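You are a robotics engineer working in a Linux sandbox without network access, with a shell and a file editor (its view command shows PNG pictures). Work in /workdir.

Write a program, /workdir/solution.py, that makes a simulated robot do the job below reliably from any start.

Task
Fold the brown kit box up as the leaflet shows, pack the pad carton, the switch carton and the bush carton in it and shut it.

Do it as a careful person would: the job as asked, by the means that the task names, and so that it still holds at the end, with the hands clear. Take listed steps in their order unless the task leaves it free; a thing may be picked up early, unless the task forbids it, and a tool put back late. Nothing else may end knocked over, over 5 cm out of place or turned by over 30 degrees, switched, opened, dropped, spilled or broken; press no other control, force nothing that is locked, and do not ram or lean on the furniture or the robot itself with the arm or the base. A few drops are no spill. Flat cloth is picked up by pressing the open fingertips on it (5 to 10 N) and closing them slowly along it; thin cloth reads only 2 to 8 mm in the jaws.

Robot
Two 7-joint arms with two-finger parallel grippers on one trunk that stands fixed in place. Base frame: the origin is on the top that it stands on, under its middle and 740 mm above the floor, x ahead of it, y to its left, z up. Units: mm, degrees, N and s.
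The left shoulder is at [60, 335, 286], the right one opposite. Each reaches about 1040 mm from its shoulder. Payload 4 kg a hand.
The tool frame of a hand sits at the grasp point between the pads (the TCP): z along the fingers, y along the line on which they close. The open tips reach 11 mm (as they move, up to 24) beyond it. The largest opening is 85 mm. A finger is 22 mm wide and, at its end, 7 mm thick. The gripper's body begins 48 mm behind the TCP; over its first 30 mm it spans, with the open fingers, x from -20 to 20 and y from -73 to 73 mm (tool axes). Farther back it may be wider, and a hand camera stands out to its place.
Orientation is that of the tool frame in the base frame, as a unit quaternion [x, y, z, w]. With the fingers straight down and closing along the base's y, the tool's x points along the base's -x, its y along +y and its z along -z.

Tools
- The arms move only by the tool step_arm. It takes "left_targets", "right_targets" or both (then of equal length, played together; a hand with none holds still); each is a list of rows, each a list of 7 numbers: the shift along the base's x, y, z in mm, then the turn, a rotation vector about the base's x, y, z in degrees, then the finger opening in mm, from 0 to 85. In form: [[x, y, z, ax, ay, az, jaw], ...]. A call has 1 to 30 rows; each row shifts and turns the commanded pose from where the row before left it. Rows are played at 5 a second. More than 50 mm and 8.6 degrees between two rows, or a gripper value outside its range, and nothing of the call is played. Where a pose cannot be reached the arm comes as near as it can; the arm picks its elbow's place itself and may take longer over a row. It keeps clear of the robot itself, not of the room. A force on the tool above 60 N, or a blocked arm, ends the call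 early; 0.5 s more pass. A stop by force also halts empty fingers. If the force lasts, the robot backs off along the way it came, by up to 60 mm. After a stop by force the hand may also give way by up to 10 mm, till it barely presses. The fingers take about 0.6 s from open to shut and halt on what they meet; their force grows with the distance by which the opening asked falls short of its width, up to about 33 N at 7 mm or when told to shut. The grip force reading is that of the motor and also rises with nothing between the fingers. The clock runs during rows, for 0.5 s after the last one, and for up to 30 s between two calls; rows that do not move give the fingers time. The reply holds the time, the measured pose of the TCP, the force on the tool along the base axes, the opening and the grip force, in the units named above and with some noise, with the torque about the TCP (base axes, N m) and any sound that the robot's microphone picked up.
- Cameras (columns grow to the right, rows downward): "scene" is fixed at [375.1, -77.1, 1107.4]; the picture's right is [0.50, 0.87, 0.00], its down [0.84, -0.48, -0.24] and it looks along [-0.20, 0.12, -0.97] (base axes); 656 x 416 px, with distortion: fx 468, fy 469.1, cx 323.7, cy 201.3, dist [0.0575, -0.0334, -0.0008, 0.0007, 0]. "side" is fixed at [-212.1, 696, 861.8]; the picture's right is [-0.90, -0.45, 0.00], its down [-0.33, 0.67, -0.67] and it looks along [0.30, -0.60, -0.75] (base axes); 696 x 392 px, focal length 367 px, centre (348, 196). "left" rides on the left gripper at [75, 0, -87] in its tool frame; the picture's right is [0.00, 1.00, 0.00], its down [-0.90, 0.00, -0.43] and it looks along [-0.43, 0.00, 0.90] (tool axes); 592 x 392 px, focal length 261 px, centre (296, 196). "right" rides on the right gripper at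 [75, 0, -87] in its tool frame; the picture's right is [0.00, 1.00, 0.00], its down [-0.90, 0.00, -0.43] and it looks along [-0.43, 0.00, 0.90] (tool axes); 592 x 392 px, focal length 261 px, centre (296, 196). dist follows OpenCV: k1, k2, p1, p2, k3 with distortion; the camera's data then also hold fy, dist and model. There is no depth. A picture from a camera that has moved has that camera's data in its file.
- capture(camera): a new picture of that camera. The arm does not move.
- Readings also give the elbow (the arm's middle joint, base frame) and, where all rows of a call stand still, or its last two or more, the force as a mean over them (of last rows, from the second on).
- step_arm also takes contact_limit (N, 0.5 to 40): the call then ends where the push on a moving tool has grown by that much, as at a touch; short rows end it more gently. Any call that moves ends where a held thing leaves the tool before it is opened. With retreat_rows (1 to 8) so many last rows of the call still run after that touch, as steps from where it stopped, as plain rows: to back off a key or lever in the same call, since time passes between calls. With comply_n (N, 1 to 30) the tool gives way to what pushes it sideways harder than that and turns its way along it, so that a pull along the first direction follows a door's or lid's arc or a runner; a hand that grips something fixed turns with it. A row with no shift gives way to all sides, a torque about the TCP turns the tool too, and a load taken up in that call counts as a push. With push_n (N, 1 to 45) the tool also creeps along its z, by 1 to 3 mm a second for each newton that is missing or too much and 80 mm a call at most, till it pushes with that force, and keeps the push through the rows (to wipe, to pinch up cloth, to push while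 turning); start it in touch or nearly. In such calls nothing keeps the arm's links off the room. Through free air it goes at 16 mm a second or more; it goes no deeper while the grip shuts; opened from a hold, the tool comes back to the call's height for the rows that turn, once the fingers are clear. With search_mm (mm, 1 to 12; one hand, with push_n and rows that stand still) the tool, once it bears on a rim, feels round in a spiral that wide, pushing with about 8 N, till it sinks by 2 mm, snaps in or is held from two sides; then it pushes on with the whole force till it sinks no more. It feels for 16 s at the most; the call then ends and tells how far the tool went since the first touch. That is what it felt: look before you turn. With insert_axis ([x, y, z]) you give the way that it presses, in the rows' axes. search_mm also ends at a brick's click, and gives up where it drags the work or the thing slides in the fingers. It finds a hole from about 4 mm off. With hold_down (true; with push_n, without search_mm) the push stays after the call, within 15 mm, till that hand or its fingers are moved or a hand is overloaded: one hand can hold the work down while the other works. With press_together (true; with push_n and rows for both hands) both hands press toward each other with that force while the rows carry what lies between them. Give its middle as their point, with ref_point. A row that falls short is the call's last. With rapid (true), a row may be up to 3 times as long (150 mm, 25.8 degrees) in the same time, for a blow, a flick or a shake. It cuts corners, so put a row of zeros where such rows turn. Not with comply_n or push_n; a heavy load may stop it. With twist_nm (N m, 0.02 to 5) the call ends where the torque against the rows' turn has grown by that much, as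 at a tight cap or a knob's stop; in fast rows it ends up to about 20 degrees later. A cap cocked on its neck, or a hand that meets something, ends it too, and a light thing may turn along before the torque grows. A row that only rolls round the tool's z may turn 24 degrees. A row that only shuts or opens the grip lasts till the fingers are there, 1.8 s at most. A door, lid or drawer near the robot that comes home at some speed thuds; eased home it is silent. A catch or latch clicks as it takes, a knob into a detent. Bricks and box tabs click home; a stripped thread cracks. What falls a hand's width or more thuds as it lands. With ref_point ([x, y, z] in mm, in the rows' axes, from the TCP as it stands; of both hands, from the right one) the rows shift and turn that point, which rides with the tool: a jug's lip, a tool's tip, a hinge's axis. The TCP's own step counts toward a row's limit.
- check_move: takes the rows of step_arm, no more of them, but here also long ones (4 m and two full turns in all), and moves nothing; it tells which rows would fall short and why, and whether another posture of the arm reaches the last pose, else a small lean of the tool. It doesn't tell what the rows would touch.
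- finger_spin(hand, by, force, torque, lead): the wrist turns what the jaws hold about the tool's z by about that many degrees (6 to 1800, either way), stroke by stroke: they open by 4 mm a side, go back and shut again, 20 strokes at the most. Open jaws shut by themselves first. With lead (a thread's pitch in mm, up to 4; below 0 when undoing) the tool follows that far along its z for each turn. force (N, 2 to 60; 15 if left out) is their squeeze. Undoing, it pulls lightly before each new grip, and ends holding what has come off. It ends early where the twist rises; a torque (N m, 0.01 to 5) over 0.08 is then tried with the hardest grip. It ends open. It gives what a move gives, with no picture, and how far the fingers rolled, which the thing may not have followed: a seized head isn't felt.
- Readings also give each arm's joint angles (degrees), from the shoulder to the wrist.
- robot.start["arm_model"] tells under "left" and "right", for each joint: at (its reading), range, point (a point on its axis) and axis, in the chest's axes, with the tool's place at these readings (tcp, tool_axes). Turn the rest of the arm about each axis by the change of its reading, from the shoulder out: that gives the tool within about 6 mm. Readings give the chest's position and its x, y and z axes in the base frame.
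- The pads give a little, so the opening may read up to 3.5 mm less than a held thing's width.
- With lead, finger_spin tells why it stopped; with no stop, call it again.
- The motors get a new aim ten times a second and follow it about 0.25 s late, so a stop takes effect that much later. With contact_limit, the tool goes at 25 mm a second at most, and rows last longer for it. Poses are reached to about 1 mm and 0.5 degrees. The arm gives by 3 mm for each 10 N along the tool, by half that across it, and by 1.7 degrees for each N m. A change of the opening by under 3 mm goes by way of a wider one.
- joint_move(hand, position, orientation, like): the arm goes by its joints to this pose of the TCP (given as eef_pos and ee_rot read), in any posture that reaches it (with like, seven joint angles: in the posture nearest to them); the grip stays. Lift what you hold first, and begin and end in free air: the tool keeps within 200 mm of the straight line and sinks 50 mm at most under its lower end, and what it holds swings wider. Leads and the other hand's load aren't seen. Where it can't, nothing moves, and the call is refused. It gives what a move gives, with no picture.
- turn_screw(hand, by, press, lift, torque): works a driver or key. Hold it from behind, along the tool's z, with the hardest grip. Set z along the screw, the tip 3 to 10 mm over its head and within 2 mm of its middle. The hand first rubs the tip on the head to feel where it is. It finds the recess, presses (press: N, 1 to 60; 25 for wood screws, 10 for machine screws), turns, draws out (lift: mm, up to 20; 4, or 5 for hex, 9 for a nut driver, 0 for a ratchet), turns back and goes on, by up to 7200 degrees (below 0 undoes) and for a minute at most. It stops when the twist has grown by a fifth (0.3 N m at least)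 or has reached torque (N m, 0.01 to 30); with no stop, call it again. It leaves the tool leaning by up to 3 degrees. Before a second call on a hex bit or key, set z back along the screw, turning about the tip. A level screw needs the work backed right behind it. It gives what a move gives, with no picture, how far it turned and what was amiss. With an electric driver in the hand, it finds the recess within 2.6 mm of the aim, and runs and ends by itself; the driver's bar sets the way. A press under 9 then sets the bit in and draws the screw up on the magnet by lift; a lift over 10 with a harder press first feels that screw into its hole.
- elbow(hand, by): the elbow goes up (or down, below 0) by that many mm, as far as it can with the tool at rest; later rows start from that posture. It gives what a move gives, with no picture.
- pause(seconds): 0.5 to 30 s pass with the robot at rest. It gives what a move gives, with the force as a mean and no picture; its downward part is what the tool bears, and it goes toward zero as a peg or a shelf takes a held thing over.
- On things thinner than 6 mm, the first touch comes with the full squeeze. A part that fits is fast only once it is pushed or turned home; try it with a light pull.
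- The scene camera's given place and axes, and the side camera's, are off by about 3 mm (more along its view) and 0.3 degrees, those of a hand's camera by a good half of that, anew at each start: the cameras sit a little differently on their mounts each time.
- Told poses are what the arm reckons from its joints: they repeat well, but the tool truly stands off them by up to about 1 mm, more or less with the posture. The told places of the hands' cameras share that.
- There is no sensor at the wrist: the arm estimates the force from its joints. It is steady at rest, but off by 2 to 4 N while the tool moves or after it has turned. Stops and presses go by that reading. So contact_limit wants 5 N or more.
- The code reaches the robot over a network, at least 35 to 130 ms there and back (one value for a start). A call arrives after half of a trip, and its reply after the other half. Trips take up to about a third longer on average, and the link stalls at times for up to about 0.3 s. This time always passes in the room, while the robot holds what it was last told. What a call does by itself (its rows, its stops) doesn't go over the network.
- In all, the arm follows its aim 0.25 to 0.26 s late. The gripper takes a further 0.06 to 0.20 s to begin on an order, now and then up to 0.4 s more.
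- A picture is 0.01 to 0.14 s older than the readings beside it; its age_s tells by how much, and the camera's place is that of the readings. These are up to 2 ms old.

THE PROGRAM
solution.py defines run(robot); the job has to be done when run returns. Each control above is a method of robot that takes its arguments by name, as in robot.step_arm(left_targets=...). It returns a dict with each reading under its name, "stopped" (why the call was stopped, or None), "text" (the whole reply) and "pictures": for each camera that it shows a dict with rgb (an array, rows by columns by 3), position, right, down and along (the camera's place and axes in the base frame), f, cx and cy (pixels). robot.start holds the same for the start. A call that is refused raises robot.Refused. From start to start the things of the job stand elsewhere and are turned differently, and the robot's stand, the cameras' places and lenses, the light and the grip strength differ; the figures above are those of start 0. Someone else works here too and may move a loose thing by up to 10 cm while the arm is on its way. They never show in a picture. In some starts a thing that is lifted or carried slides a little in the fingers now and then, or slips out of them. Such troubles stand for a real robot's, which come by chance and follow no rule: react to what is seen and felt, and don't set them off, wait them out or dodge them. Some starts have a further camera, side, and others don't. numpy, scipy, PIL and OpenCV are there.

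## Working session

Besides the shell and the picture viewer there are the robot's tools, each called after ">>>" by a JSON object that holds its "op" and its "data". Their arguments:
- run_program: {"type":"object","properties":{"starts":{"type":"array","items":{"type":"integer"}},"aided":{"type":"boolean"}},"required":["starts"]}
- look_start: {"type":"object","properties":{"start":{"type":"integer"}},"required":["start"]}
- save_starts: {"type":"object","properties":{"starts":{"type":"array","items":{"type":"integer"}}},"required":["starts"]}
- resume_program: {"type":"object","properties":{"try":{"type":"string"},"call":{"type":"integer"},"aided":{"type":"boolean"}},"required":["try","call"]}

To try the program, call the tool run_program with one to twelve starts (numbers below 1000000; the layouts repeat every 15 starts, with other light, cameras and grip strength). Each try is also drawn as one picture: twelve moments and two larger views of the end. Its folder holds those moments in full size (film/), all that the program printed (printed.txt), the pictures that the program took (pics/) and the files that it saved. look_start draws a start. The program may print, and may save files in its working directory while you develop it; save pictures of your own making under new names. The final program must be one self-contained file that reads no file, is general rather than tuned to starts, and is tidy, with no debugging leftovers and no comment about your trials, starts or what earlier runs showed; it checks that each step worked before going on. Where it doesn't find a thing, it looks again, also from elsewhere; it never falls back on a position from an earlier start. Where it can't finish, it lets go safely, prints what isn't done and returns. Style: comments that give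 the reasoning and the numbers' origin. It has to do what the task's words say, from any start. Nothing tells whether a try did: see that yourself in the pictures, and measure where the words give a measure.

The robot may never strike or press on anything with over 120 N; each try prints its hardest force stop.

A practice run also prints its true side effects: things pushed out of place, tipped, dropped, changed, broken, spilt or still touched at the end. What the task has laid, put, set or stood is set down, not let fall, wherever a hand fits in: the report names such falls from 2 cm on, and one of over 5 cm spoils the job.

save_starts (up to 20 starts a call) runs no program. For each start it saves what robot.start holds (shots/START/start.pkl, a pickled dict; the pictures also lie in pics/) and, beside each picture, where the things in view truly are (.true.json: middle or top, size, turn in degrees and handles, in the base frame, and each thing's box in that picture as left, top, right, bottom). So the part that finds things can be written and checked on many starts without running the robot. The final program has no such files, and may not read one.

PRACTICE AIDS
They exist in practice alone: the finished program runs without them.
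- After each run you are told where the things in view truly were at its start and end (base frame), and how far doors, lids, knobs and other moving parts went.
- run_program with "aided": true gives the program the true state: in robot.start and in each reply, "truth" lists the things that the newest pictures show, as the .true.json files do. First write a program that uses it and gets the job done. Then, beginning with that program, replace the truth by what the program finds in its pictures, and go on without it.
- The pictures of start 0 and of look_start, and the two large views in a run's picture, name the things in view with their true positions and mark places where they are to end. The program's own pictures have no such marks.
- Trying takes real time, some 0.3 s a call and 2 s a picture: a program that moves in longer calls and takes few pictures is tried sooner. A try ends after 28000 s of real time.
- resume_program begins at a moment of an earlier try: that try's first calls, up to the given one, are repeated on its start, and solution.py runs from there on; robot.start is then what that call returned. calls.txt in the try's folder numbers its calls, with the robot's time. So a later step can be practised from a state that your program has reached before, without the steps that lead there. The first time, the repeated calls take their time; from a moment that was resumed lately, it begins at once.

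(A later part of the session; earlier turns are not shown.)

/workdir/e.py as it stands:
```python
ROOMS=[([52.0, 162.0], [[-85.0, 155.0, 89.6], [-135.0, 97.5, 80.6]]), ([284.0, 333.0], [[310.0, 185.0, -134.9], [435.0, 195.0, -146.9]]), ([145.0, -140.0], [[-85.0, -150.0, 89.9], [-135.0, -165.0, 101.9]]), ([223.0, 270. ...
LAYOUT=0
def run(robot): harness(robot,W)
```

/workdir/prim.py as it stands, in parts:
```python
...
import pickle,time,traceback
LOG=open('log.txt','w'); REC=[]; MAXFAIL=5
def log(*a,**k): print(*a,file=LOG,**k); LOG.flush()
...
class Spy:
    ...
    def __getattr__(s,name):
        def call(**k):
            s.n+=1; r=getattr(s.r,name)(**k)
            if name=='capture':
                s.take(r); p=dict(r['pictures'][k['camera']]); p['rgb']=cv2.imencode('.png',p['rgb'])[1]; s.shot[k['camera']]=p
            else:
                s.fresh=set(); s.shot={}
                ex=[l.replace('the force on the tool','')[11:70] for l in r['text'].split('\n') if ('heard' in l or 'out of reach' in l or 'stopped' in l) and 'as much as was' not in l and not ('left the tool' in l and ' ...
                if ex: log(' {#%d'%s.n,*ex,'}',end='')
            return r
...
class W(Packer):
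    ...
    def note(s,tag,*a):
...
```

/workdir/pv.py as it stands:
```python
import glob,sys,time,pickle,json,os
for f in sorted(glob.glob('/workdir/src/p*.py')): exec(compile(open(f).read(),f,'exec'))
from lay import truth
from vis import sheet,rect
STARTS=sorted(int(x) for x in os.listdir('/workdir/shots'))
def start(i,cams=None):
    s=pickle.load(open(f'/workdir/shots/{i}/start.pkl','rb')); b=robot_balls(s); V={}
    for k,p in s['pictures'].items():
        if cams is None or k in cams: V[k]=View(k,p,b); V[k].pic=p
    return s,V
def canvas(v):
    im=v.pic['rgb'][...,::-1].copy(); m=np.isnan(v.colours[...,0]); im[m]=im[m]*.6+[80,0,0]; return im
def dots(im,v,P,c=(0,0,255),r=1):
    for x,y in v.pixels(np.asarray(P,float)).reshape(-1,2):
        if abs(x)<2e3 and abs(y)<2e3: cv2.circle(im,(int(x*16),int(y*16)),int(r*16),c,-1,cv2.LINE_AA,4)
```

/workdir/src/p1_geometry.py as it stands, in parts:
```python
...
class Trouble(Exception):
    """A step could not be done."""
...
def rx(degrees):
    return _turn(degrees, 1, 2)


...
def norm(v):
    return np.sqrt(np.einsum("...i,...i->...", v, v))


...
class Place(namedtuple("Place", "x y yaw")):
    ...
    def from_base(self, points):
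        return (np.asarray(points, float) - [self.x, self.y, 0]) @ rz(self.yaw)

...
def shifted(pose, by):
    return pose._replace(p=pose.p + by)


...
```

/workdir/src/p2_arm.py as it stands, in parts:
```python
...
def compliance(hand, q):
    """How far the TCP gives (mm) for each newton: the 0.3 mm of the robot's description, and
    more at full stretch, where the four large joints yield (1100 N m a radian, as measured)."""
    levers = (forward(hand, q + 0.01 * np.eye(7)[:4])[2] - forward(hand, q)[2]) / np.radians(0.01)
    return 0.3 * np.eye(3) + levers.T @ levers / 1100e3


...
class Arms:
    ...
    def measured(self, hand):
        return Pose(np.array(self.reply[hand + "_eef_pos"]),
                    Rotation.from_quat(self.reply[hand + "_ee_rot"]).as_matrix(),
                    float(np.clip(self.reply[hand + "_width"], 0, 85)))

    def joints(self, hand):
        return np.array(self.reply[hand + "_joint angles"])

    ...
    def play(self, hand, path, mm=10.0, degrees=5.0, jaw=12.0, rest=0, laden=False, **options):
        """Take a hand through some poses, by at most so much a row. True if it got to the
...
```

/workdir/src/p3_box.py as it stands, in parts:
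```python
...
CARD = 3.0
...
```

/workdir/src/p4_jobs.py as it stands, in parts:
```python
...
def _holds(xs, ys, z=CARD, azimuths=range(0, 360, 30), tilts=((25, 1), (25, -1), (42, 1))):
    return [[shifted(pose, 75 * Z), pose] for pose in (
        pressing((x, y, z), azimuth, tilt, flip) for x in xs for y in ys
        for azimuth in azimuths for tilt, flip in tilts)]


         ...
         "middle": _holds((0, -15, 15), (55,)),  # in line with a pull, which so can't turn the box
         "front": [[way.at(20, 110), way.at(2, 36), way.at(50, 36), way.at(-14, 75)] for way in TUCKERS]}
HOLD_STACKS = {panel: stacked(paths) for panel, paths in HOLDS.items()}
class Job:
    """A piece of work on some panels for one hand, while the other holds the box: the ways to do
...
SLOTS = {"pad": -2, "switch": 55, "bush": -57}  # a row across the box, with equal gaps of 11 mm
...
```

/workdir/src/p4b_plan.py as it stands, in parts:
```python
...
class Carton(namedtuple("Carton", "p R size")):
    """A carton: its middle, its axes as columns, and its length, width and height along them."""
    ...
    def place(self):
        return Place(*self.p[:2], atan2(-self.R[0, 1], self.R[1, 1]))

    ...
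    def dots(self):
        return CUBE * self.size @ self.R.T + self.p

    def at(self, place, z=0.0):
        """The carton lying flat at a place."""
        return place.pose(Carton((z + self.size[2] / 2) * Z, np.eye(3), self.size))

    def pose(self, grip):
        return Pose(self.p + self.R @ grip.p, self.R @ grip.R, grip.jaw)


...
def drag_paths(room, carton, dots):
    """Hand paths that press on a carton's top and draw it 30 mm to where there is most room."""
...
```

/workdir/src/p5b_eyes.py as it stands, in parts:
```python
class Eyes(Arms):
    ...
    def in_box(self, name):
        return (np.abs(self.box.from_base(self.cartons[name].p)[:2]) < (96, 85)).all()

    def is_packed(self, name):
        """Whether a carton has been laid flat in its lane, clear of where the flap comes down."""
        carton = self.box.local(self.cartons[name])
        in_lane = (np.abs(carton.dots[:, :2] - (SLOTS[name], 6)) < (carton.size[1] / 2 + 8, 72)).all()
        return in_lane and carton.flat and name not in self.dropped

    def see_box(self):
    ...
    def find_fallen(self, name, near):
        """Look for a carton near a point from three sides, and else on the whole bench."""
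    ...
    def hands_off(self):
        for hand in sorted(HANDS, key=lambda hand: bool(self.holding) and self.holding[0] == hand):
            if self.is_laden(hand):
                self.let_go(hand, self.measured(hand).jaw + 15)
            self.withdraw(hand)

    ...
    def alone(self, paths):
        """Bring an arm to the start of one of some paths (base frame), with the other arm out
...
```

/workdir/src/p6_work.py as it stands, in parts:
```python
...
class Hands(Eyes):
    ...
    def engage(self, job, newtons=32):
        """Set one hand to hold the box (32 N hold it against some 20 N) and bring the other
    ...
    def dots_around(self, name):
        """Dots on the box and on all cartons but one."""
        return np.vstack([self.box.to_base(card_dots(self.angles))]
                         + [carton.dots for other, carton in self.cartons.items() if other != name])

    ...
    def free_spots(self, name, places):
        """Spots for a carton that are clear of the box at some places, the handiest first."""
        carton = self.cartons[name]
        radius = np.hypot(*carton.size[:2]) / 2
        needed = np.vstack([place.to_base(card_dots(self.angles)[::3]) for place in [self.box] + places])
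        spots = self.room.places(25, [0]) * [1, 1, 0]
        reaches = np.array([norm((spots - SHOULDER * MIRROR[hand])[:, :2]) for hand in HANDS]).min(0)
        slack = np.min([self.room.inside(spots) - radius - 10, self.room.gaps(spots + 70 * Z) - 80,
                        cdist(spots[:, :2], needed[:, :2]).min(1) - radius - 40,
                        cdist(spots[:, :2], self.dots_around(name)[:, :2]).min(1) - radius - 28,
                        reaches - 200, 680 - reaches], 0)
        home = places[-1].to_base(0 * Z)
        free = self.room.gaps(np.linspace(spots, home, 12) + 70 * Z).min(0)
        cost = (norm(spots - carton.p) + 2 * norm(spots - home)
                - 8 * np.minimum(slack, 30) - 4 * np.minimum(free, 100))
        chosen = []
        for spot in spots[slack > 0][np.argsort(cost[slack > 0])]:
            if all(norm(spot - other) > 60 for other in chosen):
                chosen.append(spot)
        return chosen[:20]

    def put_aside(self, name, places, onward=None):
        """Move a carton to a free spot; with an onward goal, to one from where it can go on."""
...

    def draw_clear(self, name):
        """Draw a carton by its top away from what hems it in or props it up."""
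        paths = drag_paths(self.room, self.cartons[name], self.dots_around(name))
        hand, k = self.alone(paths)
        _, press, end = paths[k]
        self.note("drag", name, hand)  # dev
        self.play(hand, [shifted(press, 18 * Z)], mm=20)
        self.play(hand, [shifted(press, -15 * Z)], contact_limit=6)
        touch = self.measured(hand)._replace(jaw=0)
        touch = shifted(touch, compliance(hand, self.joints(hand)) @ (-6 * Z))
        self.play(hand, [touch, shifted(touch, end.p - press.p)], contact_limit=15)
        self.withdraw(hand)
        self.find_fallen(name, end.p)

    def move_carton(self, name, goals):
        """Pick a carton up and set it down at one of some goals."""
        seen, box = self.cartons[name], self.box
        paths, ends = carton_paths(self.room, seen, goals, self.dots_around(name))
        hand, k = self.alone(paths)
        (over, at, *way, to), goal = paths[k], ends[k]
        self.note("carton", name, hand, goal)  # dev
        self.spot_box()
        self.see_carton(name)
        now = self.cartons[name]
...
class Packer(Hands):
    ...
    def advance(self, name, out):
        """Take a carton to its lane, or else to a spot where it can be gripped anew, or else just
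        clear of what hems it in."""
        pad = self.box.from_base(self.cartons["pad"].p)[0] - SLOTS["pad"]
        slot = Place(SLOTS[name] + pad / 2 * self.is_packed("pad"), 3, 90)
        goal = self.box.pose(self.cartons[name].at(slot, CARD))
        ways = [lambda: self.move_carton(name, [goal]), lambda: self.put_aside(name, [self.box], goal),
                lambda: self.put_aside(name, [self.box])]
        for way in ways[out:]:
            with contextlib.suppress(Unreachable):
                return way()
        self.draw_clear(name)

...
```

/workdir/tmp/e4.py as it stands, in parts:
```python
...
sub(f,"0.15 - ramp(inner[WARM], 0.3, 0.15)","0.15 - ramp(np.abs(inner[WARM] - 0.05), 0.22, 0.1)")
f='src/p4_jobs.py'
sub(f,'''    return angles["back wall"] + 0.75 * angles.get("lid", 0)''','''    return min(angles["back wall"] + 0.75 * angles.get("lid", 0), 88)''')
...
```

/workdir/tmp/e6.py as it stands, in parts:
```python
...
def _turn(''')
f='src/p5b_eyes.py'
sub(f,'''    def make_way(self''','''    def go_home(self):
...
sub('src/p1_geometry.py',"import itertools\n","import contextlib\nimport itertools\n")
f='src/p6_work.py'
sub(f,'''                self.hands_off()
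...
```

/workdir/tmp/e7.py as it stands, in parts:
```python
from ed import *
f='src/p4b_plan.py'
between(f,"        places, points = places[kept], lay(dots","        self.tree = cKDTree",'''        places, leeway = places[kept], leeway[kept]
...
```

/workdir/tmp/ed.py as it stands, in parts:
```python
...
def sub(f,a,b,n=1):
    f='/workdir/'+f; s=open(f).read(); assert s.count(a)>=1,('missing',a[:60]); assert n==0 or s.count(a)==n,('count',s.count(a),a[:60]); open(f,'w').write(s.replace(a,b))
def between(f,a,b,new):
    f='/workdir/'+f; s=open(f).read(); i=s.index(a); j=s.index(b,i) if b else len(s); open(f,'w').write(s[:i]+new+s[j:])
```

```bash
cd /workdir && grep -n "CARTONS = " -B8 -A8 src/p5_sight.py; sed -n '/^def fallen_sightings\|^def carton_sightings/,$p' src/p5_sight.py | head -190; cat ed.py
```

```text
354-                    pull[part] += weighted @ offset
355-            self.state += np.linalg.solve(normal, pull)
356-        self.spread = np.linalg.inv(normal)
357-        return Place(*self.state[:3])
358-
359-
360-# The cartons' sizes, and how well a colour matches each. All have a blue stripe at one end.
361-Looks = namedtuple("Looks", "size colour")
362:CARTONS = {
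363-    "pad": Looks((78, 56, 19), lambda c: ramp(c[GREEN] - np.maximum(c[WARM], 0), 0.15, 0.45)),
364-    "switch": Looks((70, 36, 26), lambda c: ramp(np.abs(c[WARM] - 0.05) + np.abs(c[GREEN]), 0.45, 0.3)),
365-    "bush": Looks((58, 32, 20), lambda c: ramp(np.minimum(c[WARM] - 0.3, c[GREEN]), 0.25, 0.5))}
366-
367-
368-def carton_edge(name, inner, outer):
369-    step = 0.7 * unlike(inner, outer) + 0.3 * ramp(norm(inner - outer), 0.3, 0.9)
370-    if name == "switch":  # as grey as the bench, but lighter
def carton_sightings(views, name, z):
    """The edges of a flat carton's top. The stripe takes 0.29 of the carton's height from its length."""
    def striped(inner, outer):
        return plain(inner, outer) * ramp((inner - outer)[WARM], 0.05, 0.3) * ramp(outer[WARM], 0.05, -0.25)

    (length, width, height), plain = CARTONS[name].size, functools.partial(carton_edge, name)
    stripe = 0.29 * height
    points, across = rim(oblong(length - stripe, width, z + height, stripe / 2), 9)
    return [Sighting(view, points[part], across[part], test) for view in views
            for part, test in ((..., plain), (across[:, 0] < -0.5, striped))]


def either_way(sightings, place):
    """A carton's place, with its stripe at the end where that shows best."""
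    both = [settle(sightings, place._replace(yaw=place.yaw + turn), 3, 0.3, 35) for turn in (0, 180)]
    return both[np.argmax(total(sightings, np.array(both), 2))]


def find_flat(views, name, places):
    """The place of a carton that lies flat at one of some places. None if it isn't seen."""
    sightings = carton_sightings(views, name, 0)
    place = either_way(sightings, search(sightings, places, 10, 1, 35))
    return place if is_seen(sightings, place) else None


# Points on a cube's twelve edges, each with the edge's direction and the two faces that meet there.
EDGES = np.array([((a + b) / 2 + along * ((k + 0.5) / count - 0.5), along, a, b)
                  for along, count in ((X, 6), (Y, 4), (Z, 2)) for k in range(count)
                  for a in np.outer((1, -1), np.roll(along, 1)) for b in np.outer((1, -1), np.roll(along, 2))])


def fallen_marks(view, name, middles, axes, width):
    """The scores along the edges of a carton that lies any way up, for any number of its poses:
    its outline should stand out, and its inner edges should have its colour on both sides."""
    def own(c):
        return np.maximum(CARTONS[name].colour(c), blue(c))

    def blue(c):
        return ramp(c[WARM], -0.15, -0.45) * ramp(c[GREEN], 0.4, 0.2)

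    points = EDGES[:, 0] * CARTONS[name].size
    rays = points - np.einsum("nji,nj->ni", axes, view.position - middles)[:, None]
    faces = (np.einsum("nki,kfi->nkf", rays, EDGES[:, 2:]) < 0).sum(2)
    across = unit(np.cross(EDGES[:, 1], rays))
    across *= (np.sign((across * points).sum(2)) * np.maximum(width, 1.3 * norm(rays) / view.focal[0]))[..., None]
    inner, outer = (view.read((points + way * across) @ np.swapaxes(axes, 1, 2) + middles[:, None]) for way in (-1, 1))
    outline = np.maximum(carton_edge(name, inner, outer), blue(inner)) * (1 - blue(outer)) * (1 - 0.4 * own(outer))
    ridge = own(inner) * own(outer) * (0.15 + 0.5 * unlike(inner, outer))
    return np.choose(faces, [np.nan, outline, ridge])


def fallen_quality(views, name, carton):
    """The mean score of a carton's edges in the view that shows them best."""
    return max(np.nansum(fallen_marks(view, name, carton.p[None], carton.R[None], 3)) / 36 for view in views)


def find_fallen(views, name, near, panels):
    """A carton that has fallen near a point and may lie any way up, or None. Spots that show its
    colour are tried with many turns; the best few hundred climb on, and ever fewer are kept."""
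    def score(width):
        on_a_face = 4 * ramp(acos(np.abs(axes[:, 2]).max(1)), 15, 2)  # that is the likelier
        return on_a_face + sum(min(1, 300 / norm(view.position - near)) * np.concatenate([
            np.nansum(fallen_marks(view, name, middles[k:k + 3000], axes[k:k + 3000], width) - 0.2, 1)
            for k in range(0, len(axes), 3000)]) for view in views)

    chance, ring = np.random.default_rng(0), rz(np.arange(0, 360, 30)) @ X
    spots, heights = near * [1, 1, 0] + grid(*[np.arange(-160, 161, 8)] * 2, [0]), np.arange(12, 100, 14)
    blobs = [total([Sighting(view, 28 * ring + z * Z, ring, functools.partial(carton_edge, name)) for view in views],
                   spots, 20) for z in heights]
    middles = np.vstack([spots + z * Z for z in heights])[np.argsort(-np.ravel(blobs))[:100]].repeat(180, 0)
    axes = Rotation.from_quat(chance.normal(size=(len(middles), 4))).as_matrix()
    views = [view.past(panels, middles[0]) for view in views]
    kept = np.argsort(-score(8))[:240]
    for step in np.geomspace(6, 0.7, 18):
        moves = chance.normal(0, step / 2, (len(kept), 3000 // len(kept), 6))
        moves[:, 0] = 0
        middles = (middles[kept, None] + moves[..., :3]).reshape(-1, 3)
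        axes = Rotation.from_rotvec(moves.reshape(-1, 6)[:, 3:] / 22).as_matrix() @ axes[kept].repeat(len(moves[0]), 0)
        middles[:, 2] = np.maximum(middles[:, 2], np.abs(axes[:, 2]) @ CARTONS[name].size / 2)
        scores = score(0.7 + step).reshape(len(kept), -1)
        kept = (scores.argmax(1) + scores.shape[1] * np.arange(len(kept)))[np.argsort(-scores.max(1))]
        kept = kept[:int(0.8 * len(kept))]
    carton = Carton(middles[kept[0]], axes[kept[0]], CARTONS[name].size)
    return carton if fallen_quality(views, name, carton) > 0.35 else None
import sys
def sub(f,a,b,n=1):
    f='/workdir/'+f; s=open(f).read(); assert s.count(a)>=1,('missing',a[:60]); assert n==0 or s.count(a)==n,('count',s.count(a),a[:60]); open(f,'w').write(s.replace(a,b))
def between(f,a,b,new):
    f='/workdir/'+f; s=open(f).read(); i=s.index(a); j=s.index(b,i) if b else len(s); open(f,'w').write(s[:i]+new+s[j:])
```

```bash
cd /workdir && cp -r src tmp/src_ctx9a && cat > tmp/e1.py <<'EOF'
import sys; sys.path.insert(0,'/workdir')
from ed import *
sub('src/p4b_plan.py','''    def at(self, place, z=0.0):
        """The carton lying flat at a place."""
        return place.pose(Carton((z + self.size[2] / 2) * Z, np.eye(3), self.size))
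''','''    def at(self, place, z=0.0, roll=0):
        """The carton lying at a place, flat or rolled onto its side."""
        lying = self._replace(R=rx(roll))
        return place.pose(lying._replace(p=(z + lying.half) * Z))
''')
sub('src/p5b_eyes.py','''        """Whether a carton has been laid flat in its lane, clear of where the flap comes down."""
        carton = self.box.local(self.cartons[name])
        in_lane = (np.abs(carton.dots[:, :2] - (SLOTS[name], 6)) < (carton.size[1] / 2 + 8, 72)).all()
        return in_lane and carton.flat and name not in self.dropped
''','''        """Whether a carton has been laid in its lane, clear of where the lid and its flap come."""
        carton = self.box.local(self.cartons[name])
        in_lane = (np.abs(carton.dots - (SLOTS[name], 6, 0)) < (carton.size[1] / 2 + 8, 72, 46)).all()
        return in_lane and name not in self.dropped
''')
sub('src/p4_jobs.py','''         "front": [[way''','''         "rim": _holds((-50, 0, 50), (-83,), 56),
         "front": [[way''')
between('src/p6_work.py','''    def draw_clear(self, name):''','''    def move_carton''','''    def draw_clear(self, name):
        """Draw a carton by its top away from what hems it in or props it up."""
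        start = self.box.from_base(self.cartons[name].p)
        paths = drag_paths(self.room, self.cartons[name], self.dots_around(name))
        if paths and self.in_box(name) and self.angles.get("wall top") == 90:  # the box would slide along
            local = [list(map(self.box.local, path)) for path in paths]
            hand, path, _ = self.engage(Job("rim", local, list, [self.angles] * 3, []), 15)
            _, press, end = map(self.box.pose, path)
        else:
            hand, k = self.alone(paths)
            _, press, end = paths[k]
        self.note("drag", name, hand)  # dev
        self.play(hand, [shifted(press, 18 * Z)], mm=20)
        self.play(hand, [shifted(press, -15 * Z)], contact_limit=6)
        touch = self.measured(hand)._replace(jaw=0)
        touch = shifted(touch, compliance(hand, self.joints(hand)) @ (-4 * Z))
        self.play(hand, [touch, shifted(touch, end.p - press.p)], contact_limit=15)
        self.hands_off()
        self.find_fallen(name, end.p)
        if norm(self.box.from_base(self.cartons[name].p) - start) < 4:
            raise Trouble("the %s carton doesn't budge" % name)

''')
sub('src/p6_work.py','''        goal = self.box.pose(self.cartons[name].at(slot, CARD))
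        ways = [lambda: self.move_carton(name, [goal]), lambda: self.put_aside(name, [self.box], goal),
                lambda: self.put_aside(name, [self.box])]
''','''        carton = self.cartons[name]
        goal, on_side = (self.box.pose(carton.at(slot, CARD, roll)) for roll in (0, 90))
        ways = [lambda: self.move_carton(name, [goal]), lambda: self.put_aside(name, [self.box], goal),
                lambda: self.put_aside(name, [self.box])]
        if not (out or carton.flat) and carton.size[1] < 40:  # between the walls it can't be righted
            ways.append(lambda: self.move_carton(name, [on_side]))
''')
# dev cap
sub('prim.py',"""            s.n+=1; r=getattr""","""            s.n+=1
            if s.n>MAXCALLS: raise RuntimeError('too many calls')
            r=getattr""")
sub('prim.py',"MAXFAIL=5","MAXFAIL=8; MAXCALLS=1500")
EOF
python3 tmp/e1.py && cat mm && timeout 500 ./mm 10 2>&1 | tail -8
```

```text
#!/bin/bash
# mock runs on two cores
cd /workdir; export OMP_NUM_THREADS=1
printf '%s\n' "$@" | xargs -P2 -I{} sh -c 'timeout 900 python3 mock.py {} > tmp/m_{}.txt 2>&1'
for i in "$@"; do cat tmp/m_$i.txt; done
10 L10 . M215,-92,2  pad switch bush...lefrea 0.2. M215,-222,360 . M115,-142,299  pad........ bush.[857s cpu172]420 calls 202 MB
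```

```bash
cd /workdir && ./build prim.py e.py
```

```text
(no output)
```

>>> {"op": "run_program", "data": {"starts": [46,90,47,48,50,52]}}

```text
start 46: the program ran to its end; ended at 802 s after 521 calls; force stops 0; side effects: none; picture: runs/046_start46/film.png
truly, at the start (base frame, mm): brown kit box middle [284.0, 333.0, 2.0], turned 122.0 degrees; pad carton middle [409.0, 574.0, 10.0], turned 24.0 degrees; brown kit box inside top [283.0, 332.0, 3.0], turned 122.0 degrees; switch carton middle [563.0, 561.0, 13.0], turned 6.0 degrees; bush carton middle [322.0, 637.0, 10.0], turned -12.0 degrees; leaflet middle [483.0, 116.0, 133.0], turned -148.0 degrees; brown kit box right front ear middle [315.0, 497.0, 2.0], turned to -0.0 degrees (shut 90.0, open 0.0); brown kit box inner wall middle [431.0, 424.0, 2.0], turned to -0.0 degrees (shut 90.0, open 0.0); brown kit box wall top middle [406.0, 408.0, 2.0], turned to -0.0 degrees (shut 90.0, open 0.0); brown kit box front wall middle [381.0, 393.0, 2.0], turned to -0.0 degrees (shut 90.0, open 0.0); brown kit box left back ear middle [254.0, 169.0, 2.0], turned to 0.0 degrees (shut 90.0, open 0.0); brown kit box left side middle [349.0, 228.0, 2.0], turned to 0.0 degrees (shut 90.0, open 0.0); brown kit box left lid wing middle [153.0, 119.0, 2.0], turned to 0.0 degrees (shut 90.0, open 0.0); brown kit box right side middle [220.0, 438.0, 2.0], turned to 0.0 degrees (shut 90.0, open 0.0); brown kit box left front ear middle [445.0, 288.0, 2.0], turned to -0.0 degrees (shut 90.0, open 0.0); brown kit box back wall middle [188.0, 273.0, 2.0], turned to -0.0 degrees (shut 90.0, open 0.0)
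truly, at the end (base frame, mm): brown kit box inside top [273.0, 402.0, 3.0], turned 50.0 degrees; leaflet middle [483.0, 116.0, 133.0], turned -148.0 degrees; brown kit box right side middle [337.0, 475.0, 28.0], turned to 89.7 degrees (shut 90.0, open 0.0); brown kit box lid middle [269.0, 406.0, 52.0], turned to 93.8 degrees (shut 90.0, open 0.0); brown kit box wall top middle [338.0, 347.0, 55.0], turned to 87.6 degrees (shut 90.0, open 0.0); brown kit box lid flap middle [331.0, 352.0, 28.0], turned to 86.0 degrees (shut 90.0, open 0.0); brown kit box inner wall middle [335.0, 349.0, 29.0], turned to 91.6 degrees (shut 90.0, open 0.0); brown kit box back wall middle [207.0, 458.0, 28.0], turned to 87.7 degrees (shut 90.0, open 0.0); brown kit box front wall middle [340.0, 345.0, 28.0], turned to 89.5 degrees (shut 90.0, open 0.0); brown kit box left lid wing middle [212.0, 335.0, 32.0], turned to 93.0 degrees (shut 90.0, open 0.0); brown kit box left side middle [211.0, 327.0, 28.0], turned to 89.5 degrees (shut 90.0, open 0.0)
truly, parts that move: brown kit box right front ear turns from 90 (shut) to 0 (open) degrees: -0 at the start, -66.9 to 144.8 on the way, 89.6 at the end; brown kit box inner wall turns from 90 (shut) to 0 (open) degrees: -0 at the start, -0 to 125 on the way, 91.6 at the end; brown kit box wall top turns from 90 (shut) to 0 (open) degrees: -0 at the start, -0 to 90.9 on the way, 87.6 at the end; brown kit box front wall turns from 90 (shut) to 0 (open) degrees: -0 at the start, -0.1 to 90.6 on the way, 89.5 at the end; brown kit box left back ear turns from 90 (shut) to 0 (open) degrees: 0 at the start, -68.2 to 149.6 on the way, 89.5 at the end; brown kit box left side turns from 90 (shut) to 0 (open) degrees: 0 at the start, 0 to 157.9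 on the way, 89.5 at the end; brown kit box left lid wing turns from 90 (shut) to 0 (open) degrees: 0 at the start, 0 to 160 on the way, 93 at the end; brown kit box right side turns from 90 (shut) to 0 (open) degrees: 0 at the start, 0 to 157.4 on the way, 89.7 at the end

start 90: the program ran to its end; ended at 1429 s after 842 calls; force stops 0; side effects: none; picture: runs/046_start90/film.png
truly, at the start (base frame, mm): brown kit box middle [52.0, 162.0, 2.0], turned -4.0 degrees; pad carton middle [25.0, -186.0, 10.0], turned 47.0 degrees; brown kit box inside top [52.0, 163.0, 3.0], turned -4.0 degrees; switch carton middle [191.0, -61.0, 13.0], turned 117.0 degrees; bush carton middle [140.0, -169.0, 10.0], turned -41.0 degrees; brown kit box right front ear middle [166.0, 40.0, 2.0], turned to -0.0 degrees (shut 90.0, open 0.0); brown kit box right side middle [175.0, 152.0, 2.0], turned to 0.0 degrees (shut 90.0, open 0.0); brown kit box right back ear middle [183.0, 265.0, 2.0], turned to 0.0 degrees (shut 90.0, open 0.0)
truly, at the end (base frame, mm): brown kit box middle [126.0, 108.0, 2.0], turned -124.0 degrees; brown kit box back wall middle [199.0, 59.0, 28.0], turned to 87.7 degrees (shut 90.0, open 0.0); brown kit box left lid wing middle [180.0, 181.0, 33.0], turned to 93.4 degrees (shut 90.0, open 0.0); brown kit box right back ear middle [158.0, 6.0, 28.0], turned to 89.5 degrees (shut 90.0, open 0.0); brown kit box left side middle [180.0, 188.0, 28.0], turned to 89.8 degrees (shut 90.0, open 0.0); brown kit box lid middle [132.0, 104.0, 53.0], turned to 93.0 degrees (shut 90.0, open 0.0); brown kit box right lid wing middle [79.0, 31.0, 33.0], turned to 94.6 degrees (shut 90.0, open 0.0); brown kit box right side middle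 [72.0, 28.0, 28.0], turned to 89.4 degrees (shut 90.0, open 0.0)
truly, parts that move: brown kit box right front ear turns from 90 (shut) to 0 (open) degrees: -0 at the start, -68.2 to 144.2 on the way, 89.6 at the end; brown kit box right side turns from 90 (shut) to 0 (open) degrees: 0 at the start, 0 to 157.8 on the way, 89.4 at the end; brown kit box right back ear turns from 90 (shut) to 0 (open) degrees: 0 at the start, -68.1 to 150 on the way, 89.5 at the end; brown kit box front wall turns from 90 (shut) to 0 (open) degrees: -0 at the start, -0.1 to 90.6 on the way, 89.5 at the end; brown kit box back wall turns from 90 (shut) to 0 (open) degrees: -0 at the start, -0.4 to 90.5 on the way, 87.7 at the end; brown kit box wall top turns from 90 (shut) to 0 (open) degrees: -0 at the start, -0 to 90.8 on the way, 87.6 at the end; brown kit box right lid wing turns from 90 (shut) to 0 (open) degrees: 0 at the start, 0 to 163.7 on the way, 94.6 at the end; brown kit box inner wall turns from 90 (shut) to 0 (open) degrees: -0 at the start, -0 to 126.2 on the way, 91.6 at the end
Trying again, as the pad carton didn't get to its place.
Trying again, as the switch carton didn't get to its place.

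start 47: the program ran to its end; ended at 1077 s after 632 calls; force stops 0; side effects: none; picture: runs/046_start47/film.png
truly, at the start (base frame, mm): brown kit box middle [145.0, -140.0, 2.0], turned 2.0 degrees; pad carton middle [35.0, -564.0, 10.0], turned 75.0 degrees; brown kit box inside top [145.0, -138.0, 3.0], turned 2.0 degrees; switch carton middle [180.0, -418.0, 13.0], turned -165.0 degrees; bush carton middle [178.0, -551.0, 10.0], turned 155.0 degrees; brown kit box right back ear middle [265.0, -24.0, 2.0], turned to 0.0 degrees (shut 90.0, open 0.0); brown kit box right side middle [268.0, -137.0, 2.0], turned to 0.0 degrees (shut 90.0, open 0.0)
truly, at the end (base frame, mm): 
truly, parts that move: brown kit box right back ear turns from 90 (shut) to 0 (open) degrees: 0 at the start, -67 to 152 on the way, 89.5 at the end; brown kit box right side turns from 90 (shut) to 0 (open) degrees: 0 at the start, 0 to 157.5 on the way, 89.8 at the end; brown kit box right front ear turns from 90 (shut) to 0 (open) degrees: -0 at the start, -67 to 143.2 on the way, 89.6 at the end; brown kit box back wall turns from 90 (shut) to 0 (open) degrees: -0 at the start, -0.1 to 90.5 on the way, 87.7 at the end; brown kit box left side turns from 90 (shut) to 0 (open) degrees: 0 at the start, 0 to 157.8 on the way, 89.5 at the end; brown kit box front wall turns from 90 (shut) to 0 (open) degrees: -0 at the start, -0.1 to 90.6 on the way, 89.5 at the end; brown kit box wall top turns from 90 (shut) to 0 (open) degrees: -0 at the start, -0 to 90.3 on the way, 87.8 at the end; brown kit box left back ear turns from 90 (shut) to 0 (open) degrees: 0 at the start, -68 to 151.2 on the way, 89.5 at the end
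Trying again, as the bush carton didn't get to its place.

start 48: the simulator could not run this start; take another

start 50: the program ran to its end; ended at 993 s after 623 calls; force stops 0; side effects: none; picture: runs/046_start50/film.png
truly, at the start (base frame, mm): brown kit box middle [260.0, 400.0, 2.0], turned 152.0 degrees; pad carton middle [543.0, 404.0, 10.0], turned 116.0 degrees; brown kit box inside top [259.0, 399.0, 3.0], turned 152.0 degrees; switch carton middle [492.0, 511.0, 13.0], turned -149.0 degrees; bush carton middle [467.0, 696.0, 10.0], turned -20.0 degrees; leaflet middle [401.0, 95.0, 133.0], turned -131.0 degrees; brown kit box left front ear middle [422.0, 441.0, 2.0], turned to -0.0 degrees (shut 90.0, open 0.0); brown kit box left lid wing middle [252.0, 149.0, 2.0], turned to 0.0 degrees (shut 90.0, open 0.0); brown kit box wall top middle [328.0, 526.0, 2.0], turned to -0.0 degrees (shut 90.0, open 0.0); brown kit box front wall middle [314.0, 500.0, 2.0], turned to -0.0 degrees (shut 90.0, open 0.0); brown kit box inner wall middle [342.0, 552.0, 2.0], turned to -0.0 degrees (shut 90.0, open 0.0); brown kit box left back ear middle [314.0, 243.0, 2.0], turned to 0.0 degrees (shut 90.0, open 0.0); brown kit box left side middle [368.0, 342.0, 2.0], turned to 0.0 degrees (shut 90.0, open 0.0); brown kit box lid middle [154.0, 206.0, 2.0], turned to 0.0 degrees (shut 90.0, open 0.0); brown kit box right front ear middle [205.0, 558.0, 2.0], turned to -0.0 degrees (shut 90.0, open 0.0); brown kit box lid flap middle [105.0, 115.0, 2.0], turned to 0.0 degrees (shut 90.0, open 0.0)
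truly, at the end (base frame, mm): brown kit box middle [335.0, 355.0, 2.0], turned -17.0 degrees; brown kit box inside top [336.0, 357.0, 3.0], turned -17.0 degrees; leaflet middle [402.0, 95.0, 133.0], turned -131.0 degrees; brown kit box lid middle [337.0, 362.0, 54.0], turned to 92.9 degrees (shut 90.0, open 0.0); brown kit box right back ear middle [424.0, 415.0, 28.0], turned to 89.5 degrees (shut 90.0, open 0.0); brown kit box back wall middle [361.0, 439.0, 28.0], turned to 87.7 degrees (shut 90.0, open 0.0); brown kit box wall top middle [311.0, 275.0, 55.0], turned to 88.5 degrees (shut 90.0, open 0.0); brown kit box right lid wing middle [422.0, 332.0, 33.0], turned to 95.3 degrees (shut 90.0, open 0.0); brown kit box right side middle [428.0, 327.0, 28.0], turned to 89.8 degrees (shut 90.0, open 0.0); brown kit box front wall middle [310.0, 272.0, 28.0], turned to 89.5 degrees (shut 90.0, open 0.0); brown kit box left lid wing middle [250.0, 385.0, 33.0], turned to 94.6 degrees (shut 90.0, open 0.0); brown kit box inner wall middle [312.0, 279.0, 29.0], turned to 90.7 degrees (shut 90.0, open 0.0); brown kit box lid flap middle [313.0, 283.0, 31.0], turned to 86.9 degrees (shut 90.0, open 0.0); brown kit box left side middle [243.0, 383.0, 28.0], turned to 89.4 degrees (shut 90.0, open 0.0)
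truly, parts that move: brown kit box left front ear turns from 90 (shut) to 0 (open) degrees: -0 at the start, -30.6 to 143.3 on the way, 89.6 at the end; brown kit box left lid wing turns from 90 (shut) to 0 (open) degrees: 0 at the start, 0 to 163.2 on the way, 94.6 at the end; brown kit box wall top turns from 90 (shut) to 0 (open) degrees: -0 at the start, -0 to 91 on the way, 88.5 at the end; brown kit box front wall turns from 90 (shut) to 0 (open) degrees: -0 at the start, -0.1 to 90.5 on the way, 89.5 at the end; brown kit box inner wall turns from 90 (shut) to 0 (open) degrees: -0 at the start, -0 to 121.3 on the way, 90.7 at the end; brown kit box left back ear turns from 90 (shut) to 0 (open) degrees: 0 at the start, -30.6 to 152.3 on the way, 89.5 at the end; brown kit box left side turns from 90 (shut) to 0 (open) degrees: 0 at the start, 0 to 147.6 on the way, 89.4 at the end; brown kit box lid turns from 90 (shut) to 0 (open) degrees: 0 at the start, -0.7 to 92.9 on the way, 92.9 at the end
Trying again, as the bush carton didn't get to its place.
Trying again, as the fingers don't get down beside the bush carton.

start 52: the program ran to its end; ended at 876 s after 550 calls; force stops 0; side effects: none; picture: runs/046_start52/film.png
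truly, at the start (base frame, mm): brown kit box middle [300.0, 343.0, 2.0], turned 154.0 degrees; pad carton middle [535.0, 515.0, 10.0], turned -132.0 degrees; brown kit box inside top [300.0, 342.0, 3.0], turned 154.0 degrees; switch carton middle [350.0, 633.0, 13.0], turned -20.0 degrees; bush carton middle [431.0, 579.0, 10.0], turned -130.0 degrees; brown kit box inner wall middle [377.0, 498.0, 2.0], turned to -0.0 degrees (shut 90.0, open 0.0); leaflet middle [503.0, 133.0, 133.0], turned -126.0 degrees; brown kit box wall top middle [364.0, 472.0, 2.0], turned to -0.0 degrees (shut 90.0, open 0.0); brown kit box front wall middle [351.0, 445.0, 2.0], turned to -0.0 degrees (shut 90.0, open 0.0); brown kit box right front ear middle [240.0, 499.0, 2.0], turned to -0.0 degrees (shut 90.0, open 0.0); brown kit box left lid wing middle [302.0, 92.0, 2.0], turned to 0.0 degrees (shut 90.0, open 0.0); brown kit box left front ear middle [460.0, 390.0, 2.0], turned to -0.0 degrees (shut 90.0, open 0.0); brown kit box left back ear middle [361.0, 188.0, 2.0], turned to 0.0 degrees (shut 90.0, open 0.0); brown kit box lid middle [202.0, 145.0, 2.0], turned to 0.0 degrees (shut 90.0, open 0.0); brown kit box lid flap middle [156.0, 52.0, 2.0], turned to 0.0 degrees (shut 90.0, open 0.0); brown kit box right side middle [190.0, 398.0, 2.0], turned to 0.0 degrees (shut 90.0, open 0.0)
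truly, at the end (base frame, mm): brown kit box middle [272.0, 365.0, 2.0], turned 32.0 degrees; brown kit box inside top [271.0, 366.0, 3.0], turned 32.0 degrees; leaflet middle [503.0, 133.0, 133.0], turned -126.0 degrees; brown kit box right lid wing middle [347.0, 416.0, 33.0], turned to 94.0 degrees (shut 90.0, open 0.0); brown kit box right side middle [354.0, 416.0, 28.0], turned to 89.8 degrees (shut 90.0, open 0.0); brown kit box back wall middle [226.0, 439.0, 28.0], turned to 87.7 degrees (shut 90.0, open 0.0); brown kit box lid middle [268.0, 371.0, 53.0], turned to 93.1 degrees (shut 90.0, open 0.0); brown kit box wall top middle [316.0, 294.0, 55.0], turned to 87.5 degrees (shut 90.0, open 0.0); brown kit box lid flap middle [312.0, 301.0, 30.0], turned to 86.7 degrees (shut 90.0, open 0.0); brown kit box inner wall middle [314.0, 297.0, 29.0], turned to 91.7 degrees (shut 90.0, open 0.0); brown kit box front wall middle [318.0, 291.0, 28.0], turned to 89.5 degrees (shut 90.0, open 0.0); brown kit box left lid wing middle [193.0, 320.0, 33.0], turned to 93.1 degrees (shut 90.0, open 0.0); brown kit box left side middle [190.0, 314.0, 28.0], turned to 89.4 degrees (shut 90.0, open 0.0)
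truly, parts that move: brown kit box inner wall turns from 90 (shut) to 0 (open) degrees: -0 at the start, -0 to 124.9 on the way, 91.7 at the end; brown kit box wall top turns from 90 (shut) to 0 (open) degrees: -0 at the start, -0 to 90.7 on the way, 87.5 at the end; brown kit box front wall turns from 90 (shut) to 0 (open) degrees: -0 at the start, -0.1 to 90.6 on the way, 89.5 at the end; brown kit box right front ear turns from 90 (shut) to 0 (open) degrees: -0 at the start, -60.6 to 143.4 on the way, 89.6 at the end; brown kit box left lid wing turns from 90 (shut) to 0 (open) degrees: 0 at the start, 0 to 161.2 on the way, 93.1 at the end; brown kit box left front ear turns from 90 (shut) to 0 (open) degrees: -0 at the start, -70 to 142.7 on the way, 89.6 at the end; brown kit box left back ear turns from 90 (shut) to 0 (open) degrees: 0 at the start, -69.9 to 150.4 on the way, 89.5 at the end; brown kit box lid turns from 90 (shut) to 0 (open) degrees: 0 at the start, -0.5 to 93.1 on the way, 93.1 at the end
Trying again, as the pad carton didn't get to its place.
```

```bash
cd /workdir; ./an 046; for s in 90 47 50 52; do echo "== $s"; grep -E "C (pad|switch|bush)|RETRY" runs/046_start$s/log.txt | sed 's/, /,/g' | cut -c1-420; done
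```

```text
start46 side #127 frwa box [5,5,1] | #198 M [284,370,401] | #467 M [270,405,50] | #483 li g90 | DONE t802
start47  {#6 of {#6 ut of reach,approached as far as the arm can: row 3 (row 3 } | #56 M [221,-99,2] | #215 M [115,-138,301] | #496 bu {#509 row 21 (right hand): the held thing left the tool; the comm } LOOK#522 LOOK#529 | #529 RETRY the bush carton didn't get to its place | #572 M [135,-97,-56] | #589 li g89 | DONE t1077
start50 side #52 M [372,540,151] | #183 frwa box [3,11,2] | #226 M [329,370,338] | #362 riwi box [-2,1,5] box [5,-2,2] | #508 bu {#520  row 15 (left hand): the held thing left the tool; the comma } LOOK#531 LOOK#538 | #538 RETRY the bush carton didn't get to its place | #538 bu LOOK#559 | #559 RETRY the fingers don't get down beside the bush carton | #581 li g88 | DONE t993
start52 side #212 M [266,376,392] | #408 pa LOOK#436 LOOK#442 | #442 RETRY the pad carton didn't get to its place | #511 li g88 | DONE t876
start90 side #57 M [218,66,176] | #323 M [116,146,214] | #372 M [110,146,-120] | #559 pa {#580 row 15 (left hand): the held thing left the tool; the comma } LOOK#591 LOOK#601 | #601 RETRY the pad carton didn't get to its place | #625 sw {#659  row 16 (right hand): the held thing left the tool; the comm } LOOK#671 LOOK#679 | #679 RETRY the switch carton didn't get to its place | #776 M [130,106,236] | #792 li g88 | DONE t1429
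== 90
#57 MOVE [51,162,-4] [218,66,176] C pad l [-34,-130,139] C switch l [-109,-205,162] C bush l [-184,-305,50]
#559 t941 pa [109,141,-119]  C pad l [111,141,-29] {#580 row 15 (left hand): the held thing left the tool; the comma } LOOK#591 LOOK#601 FALLEN#601 pad [242,95,10,1] true None
#601 RETRY the pad carton didn't get to its place
#601 t994 pa [107,141,-119]  C pad l [111,141,-29]
#625 t1038 sw [107,141,-119]  C switch l [141,-104,163] C switch r [82,91,-29] {#659  row 16 (right hand): the held thing left the tool; the comm } LOOK#671 LOOK#679 FALLEN#679 switch [144,133,14,1] true None
#679 RETRY the switch carton didn't get to its place
#679 t1117 sw [106,141,-119]  (bush#679 [-3,-8,-174] ) C switch l [141,-104,157] C switch r [83,92,-29]
#722 t1193 bu [106,141,-119]  C bush l [141,-104,55] C bush r [134,188,-28]
== 47
#418 t690 pa [114,-138,-59]  C pad r [115,-134,31]
#449 t733 sw [114,-137,-59]  C switch r [244,-426,-164] C switch l [144,-183,31] | put 6 F[-1,-2,0]
#496 t803 bu [113,-138,-59]  C bush r [171,124,18] {#509 row 21 (right hand): the held thing left the tool; the comm } LOOK#522 LOOK#529 FALLEN#529 bush [170,-32,10,0] true None
#529 RETRY the bush carton didn't get to its place
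#529 t872 bu [113,-137,-59]  C bush l [171,124,-101] C bush l [86,-86,31]
== 50
#52 MOVE [258,401,151] [372,540,151] C switch l [630,507,-149] C bush l [490,790,-19]
#226 MOVE [376,546,151] [329,370,338] C pad l [647,383,117]
#456 t722 pa [341,364,-17]  C pad l [338,364,73]
#485 t761 sw [339,360,-17]  C switch l [392,347,73]
#508 t790 bu [339,360,-17]  C bush l [286,379,73] {#520  row 15 (left hand): the held thing left the tool; the comma } LOOK#531 LOOK#538 FALLEN#538 bush [11,375,11,1] true None
#538 RETRY the bush carton didn't get to its place
#538 t834 bu [339,360,-17]  C bush l [285,379,73] LOOK#559 FALLEN#559 bush [-61,387,11,2] true None
#559 RETRY the fingers don't get down beside the bush carton
#559 t863 bu [339,360,-17]  C bush l [286,379,73]
== 52
#112 t174 rifrea [301,340,154] l6 h193 0.4 | top F[-2,-3,0] g82 C bush l [464,597,50]
#260 t423 lewi [267,376,32] l18 h101 0.8 g20 | top F[-6,4,3] g96 C switch l [376,650,-20]
#408 t649 pa [269,373,32]  C pad l [267,371,121] LOOK#436 LOOK#442 FALLEN#442 pad [380,-55,10,1] true None
#442 RETRY the pad carton didn't get to its place
#442 t692 pa [270,369,31]  C pad l [266,370,121]
#464 t735 sw [270,369,31]  C switch l [316,401,121]
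#487 t764 bu [270,369,31]  C bush l [220,342,121]
```

View /workdir/runs/046_start47/film.png

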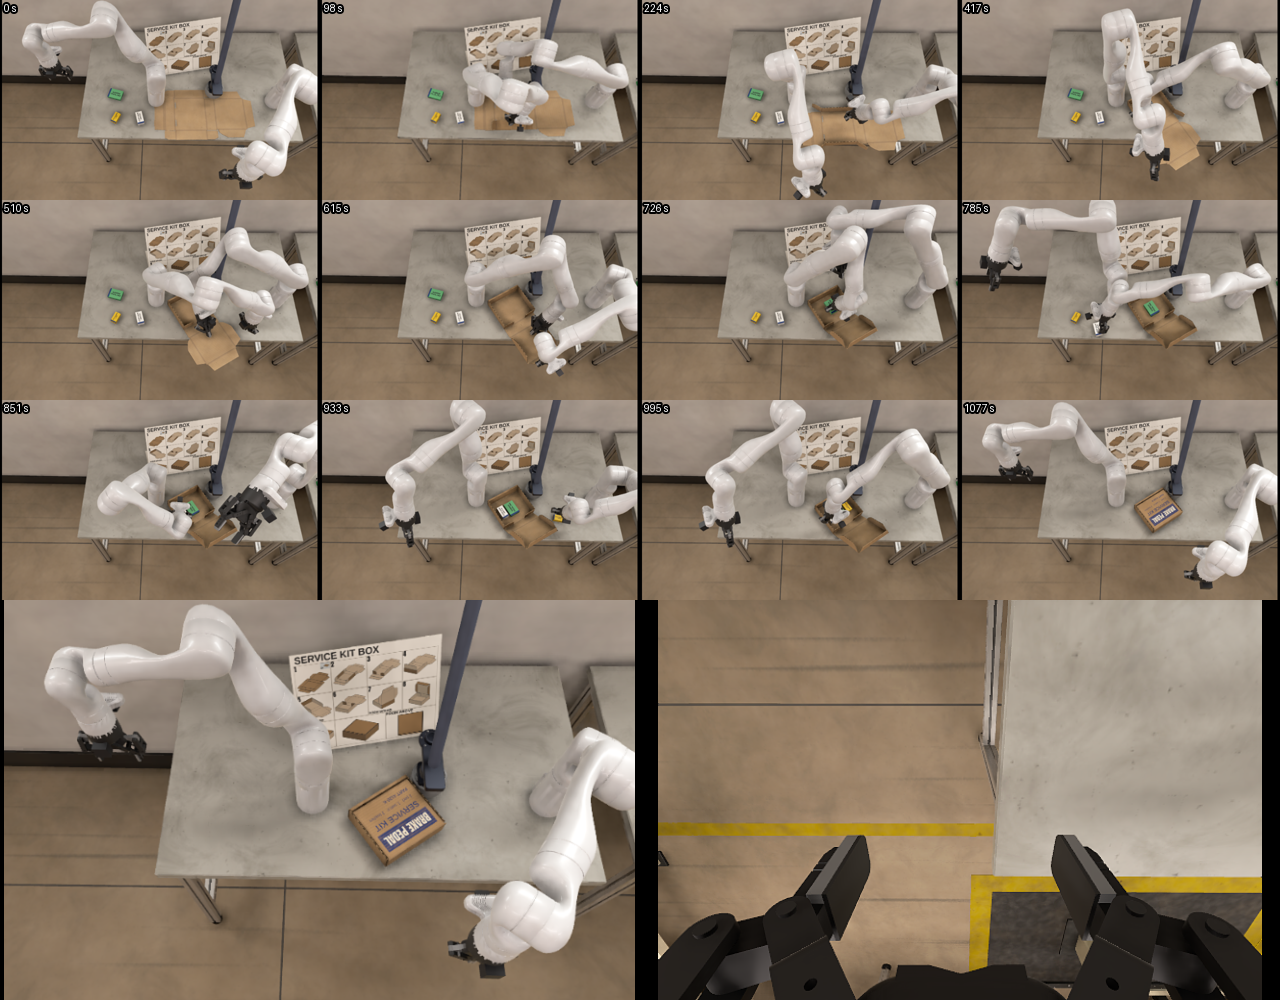

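```bash
cd /workdir && sed -n '415,432p' runs/046_start52/calls.txt | cut -c1-220; echo; sed -n '538,556p' runs/046_start50/calls.txt | cut -c1-220; cat rv.py
```

```text
415 663.2 s joint_move
416 665.9 s joint_move
417 667.7 s step_arm
418 667.8 s capture
419 668.0 s capture
420 668.1 s capture
421 668.2 s capture
422 670.2 s step_arm
423 672.2 s step_arm
424 673.8 s step_arm
425 675.7 s step_arm
426 677.3 s step_arm
427 677.5 s capture
428 677.6 s capture
429 677.8 s capture
430 677.9 s capture
431 681.8 s joint_move
432 683.0 s step_arm

538 834.4 s capture
539 845.8 s joint_move
540 847.9 s joint_move
541 850.2 s joint_move
542 851.2 s step_arm
543 851.3 s capture
544 851.4 s capture
545 851.6 s capture
546 851.7 s capture
547 853.4 s step_arm
548 855.5 s step_arm
549 857.2 s step_arm
550 857.3 s capture
551 857.5 s capture
552 857.6 s capture
553 857.7 s capture
554 862.4 s joint_move
555 863.4 s step_arm
556 863.5 s capture
# recorded perception calls
from pv import *
def recs(run):
    return pickle.load(open(glob.glob(f'/workdir/runs/{run}/rec.pkl')[0],'rb'))
def rviews(r,cams=None):
    b=robot_balls(r['reply']); V={}
    for k,p in r['pics'].items():
        if cams is None or k in cams: p=dict(p); p['rgb']=cv2.imdecode(p['rgb'],1); V[k]=View(k,p,b); V[k].pic=p
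    return V
def tplace(r,n='brown kit box'): t=r['th'][n]; return Place(*t['centre'][:2],t['yaw'])
def tangles(r): return {k:v['now'] for k,v in r['th'].items() if 'now' in v and k in PANELS}
if __name__=='__main__':
    R=recs(sys.argv[1]); ims=[]; k=float(sys.argv[3])
    for a in sys.argv[4:]:
        n,cams=a.split(':'); r=min(R,key=lambda r:abs(r['n']-int(n)))
        for c in cams.split(','):
            if c in r['pics']: im=cv2.resize(cv2.imdecode(r['pics'][c]['rgb'],1)[...,::-1],None,fx=k,fy=k,interpolation=cv2.INTER_AREA); cv2.putText(im,f"{r['n']} {c}",(3,14),0,.5,(255,0,255),1); ims.append(im)
    sheet(ims,int(sys.argv[2]),'/workdir/tmp/a.jpg')
```

```bash
cd /workdir && ./py rv.py 046_start52 3 0.7 421:left 430:left,scene && cp tmp/a.jpg tmp/b.jpg && ./py rv.py 046_start50 3 0.7 538:left 546:left,scene 553:left 559:left,side && python3 -c "
import cv2,numpy as np
a=cv2.imread('tmp/a.jpg');b=cv2.imread('tmp/b.jpg');w=max(a.shape[1],b.shape[1])
f=lambda x:np.pad(x,((0,0),(0,w-x.shape[1]),(0,0)))
cv2.imwrite('tmp/a.jpg',np.vstack([f(b),f(a)]))"
```

```text
(no output)
```

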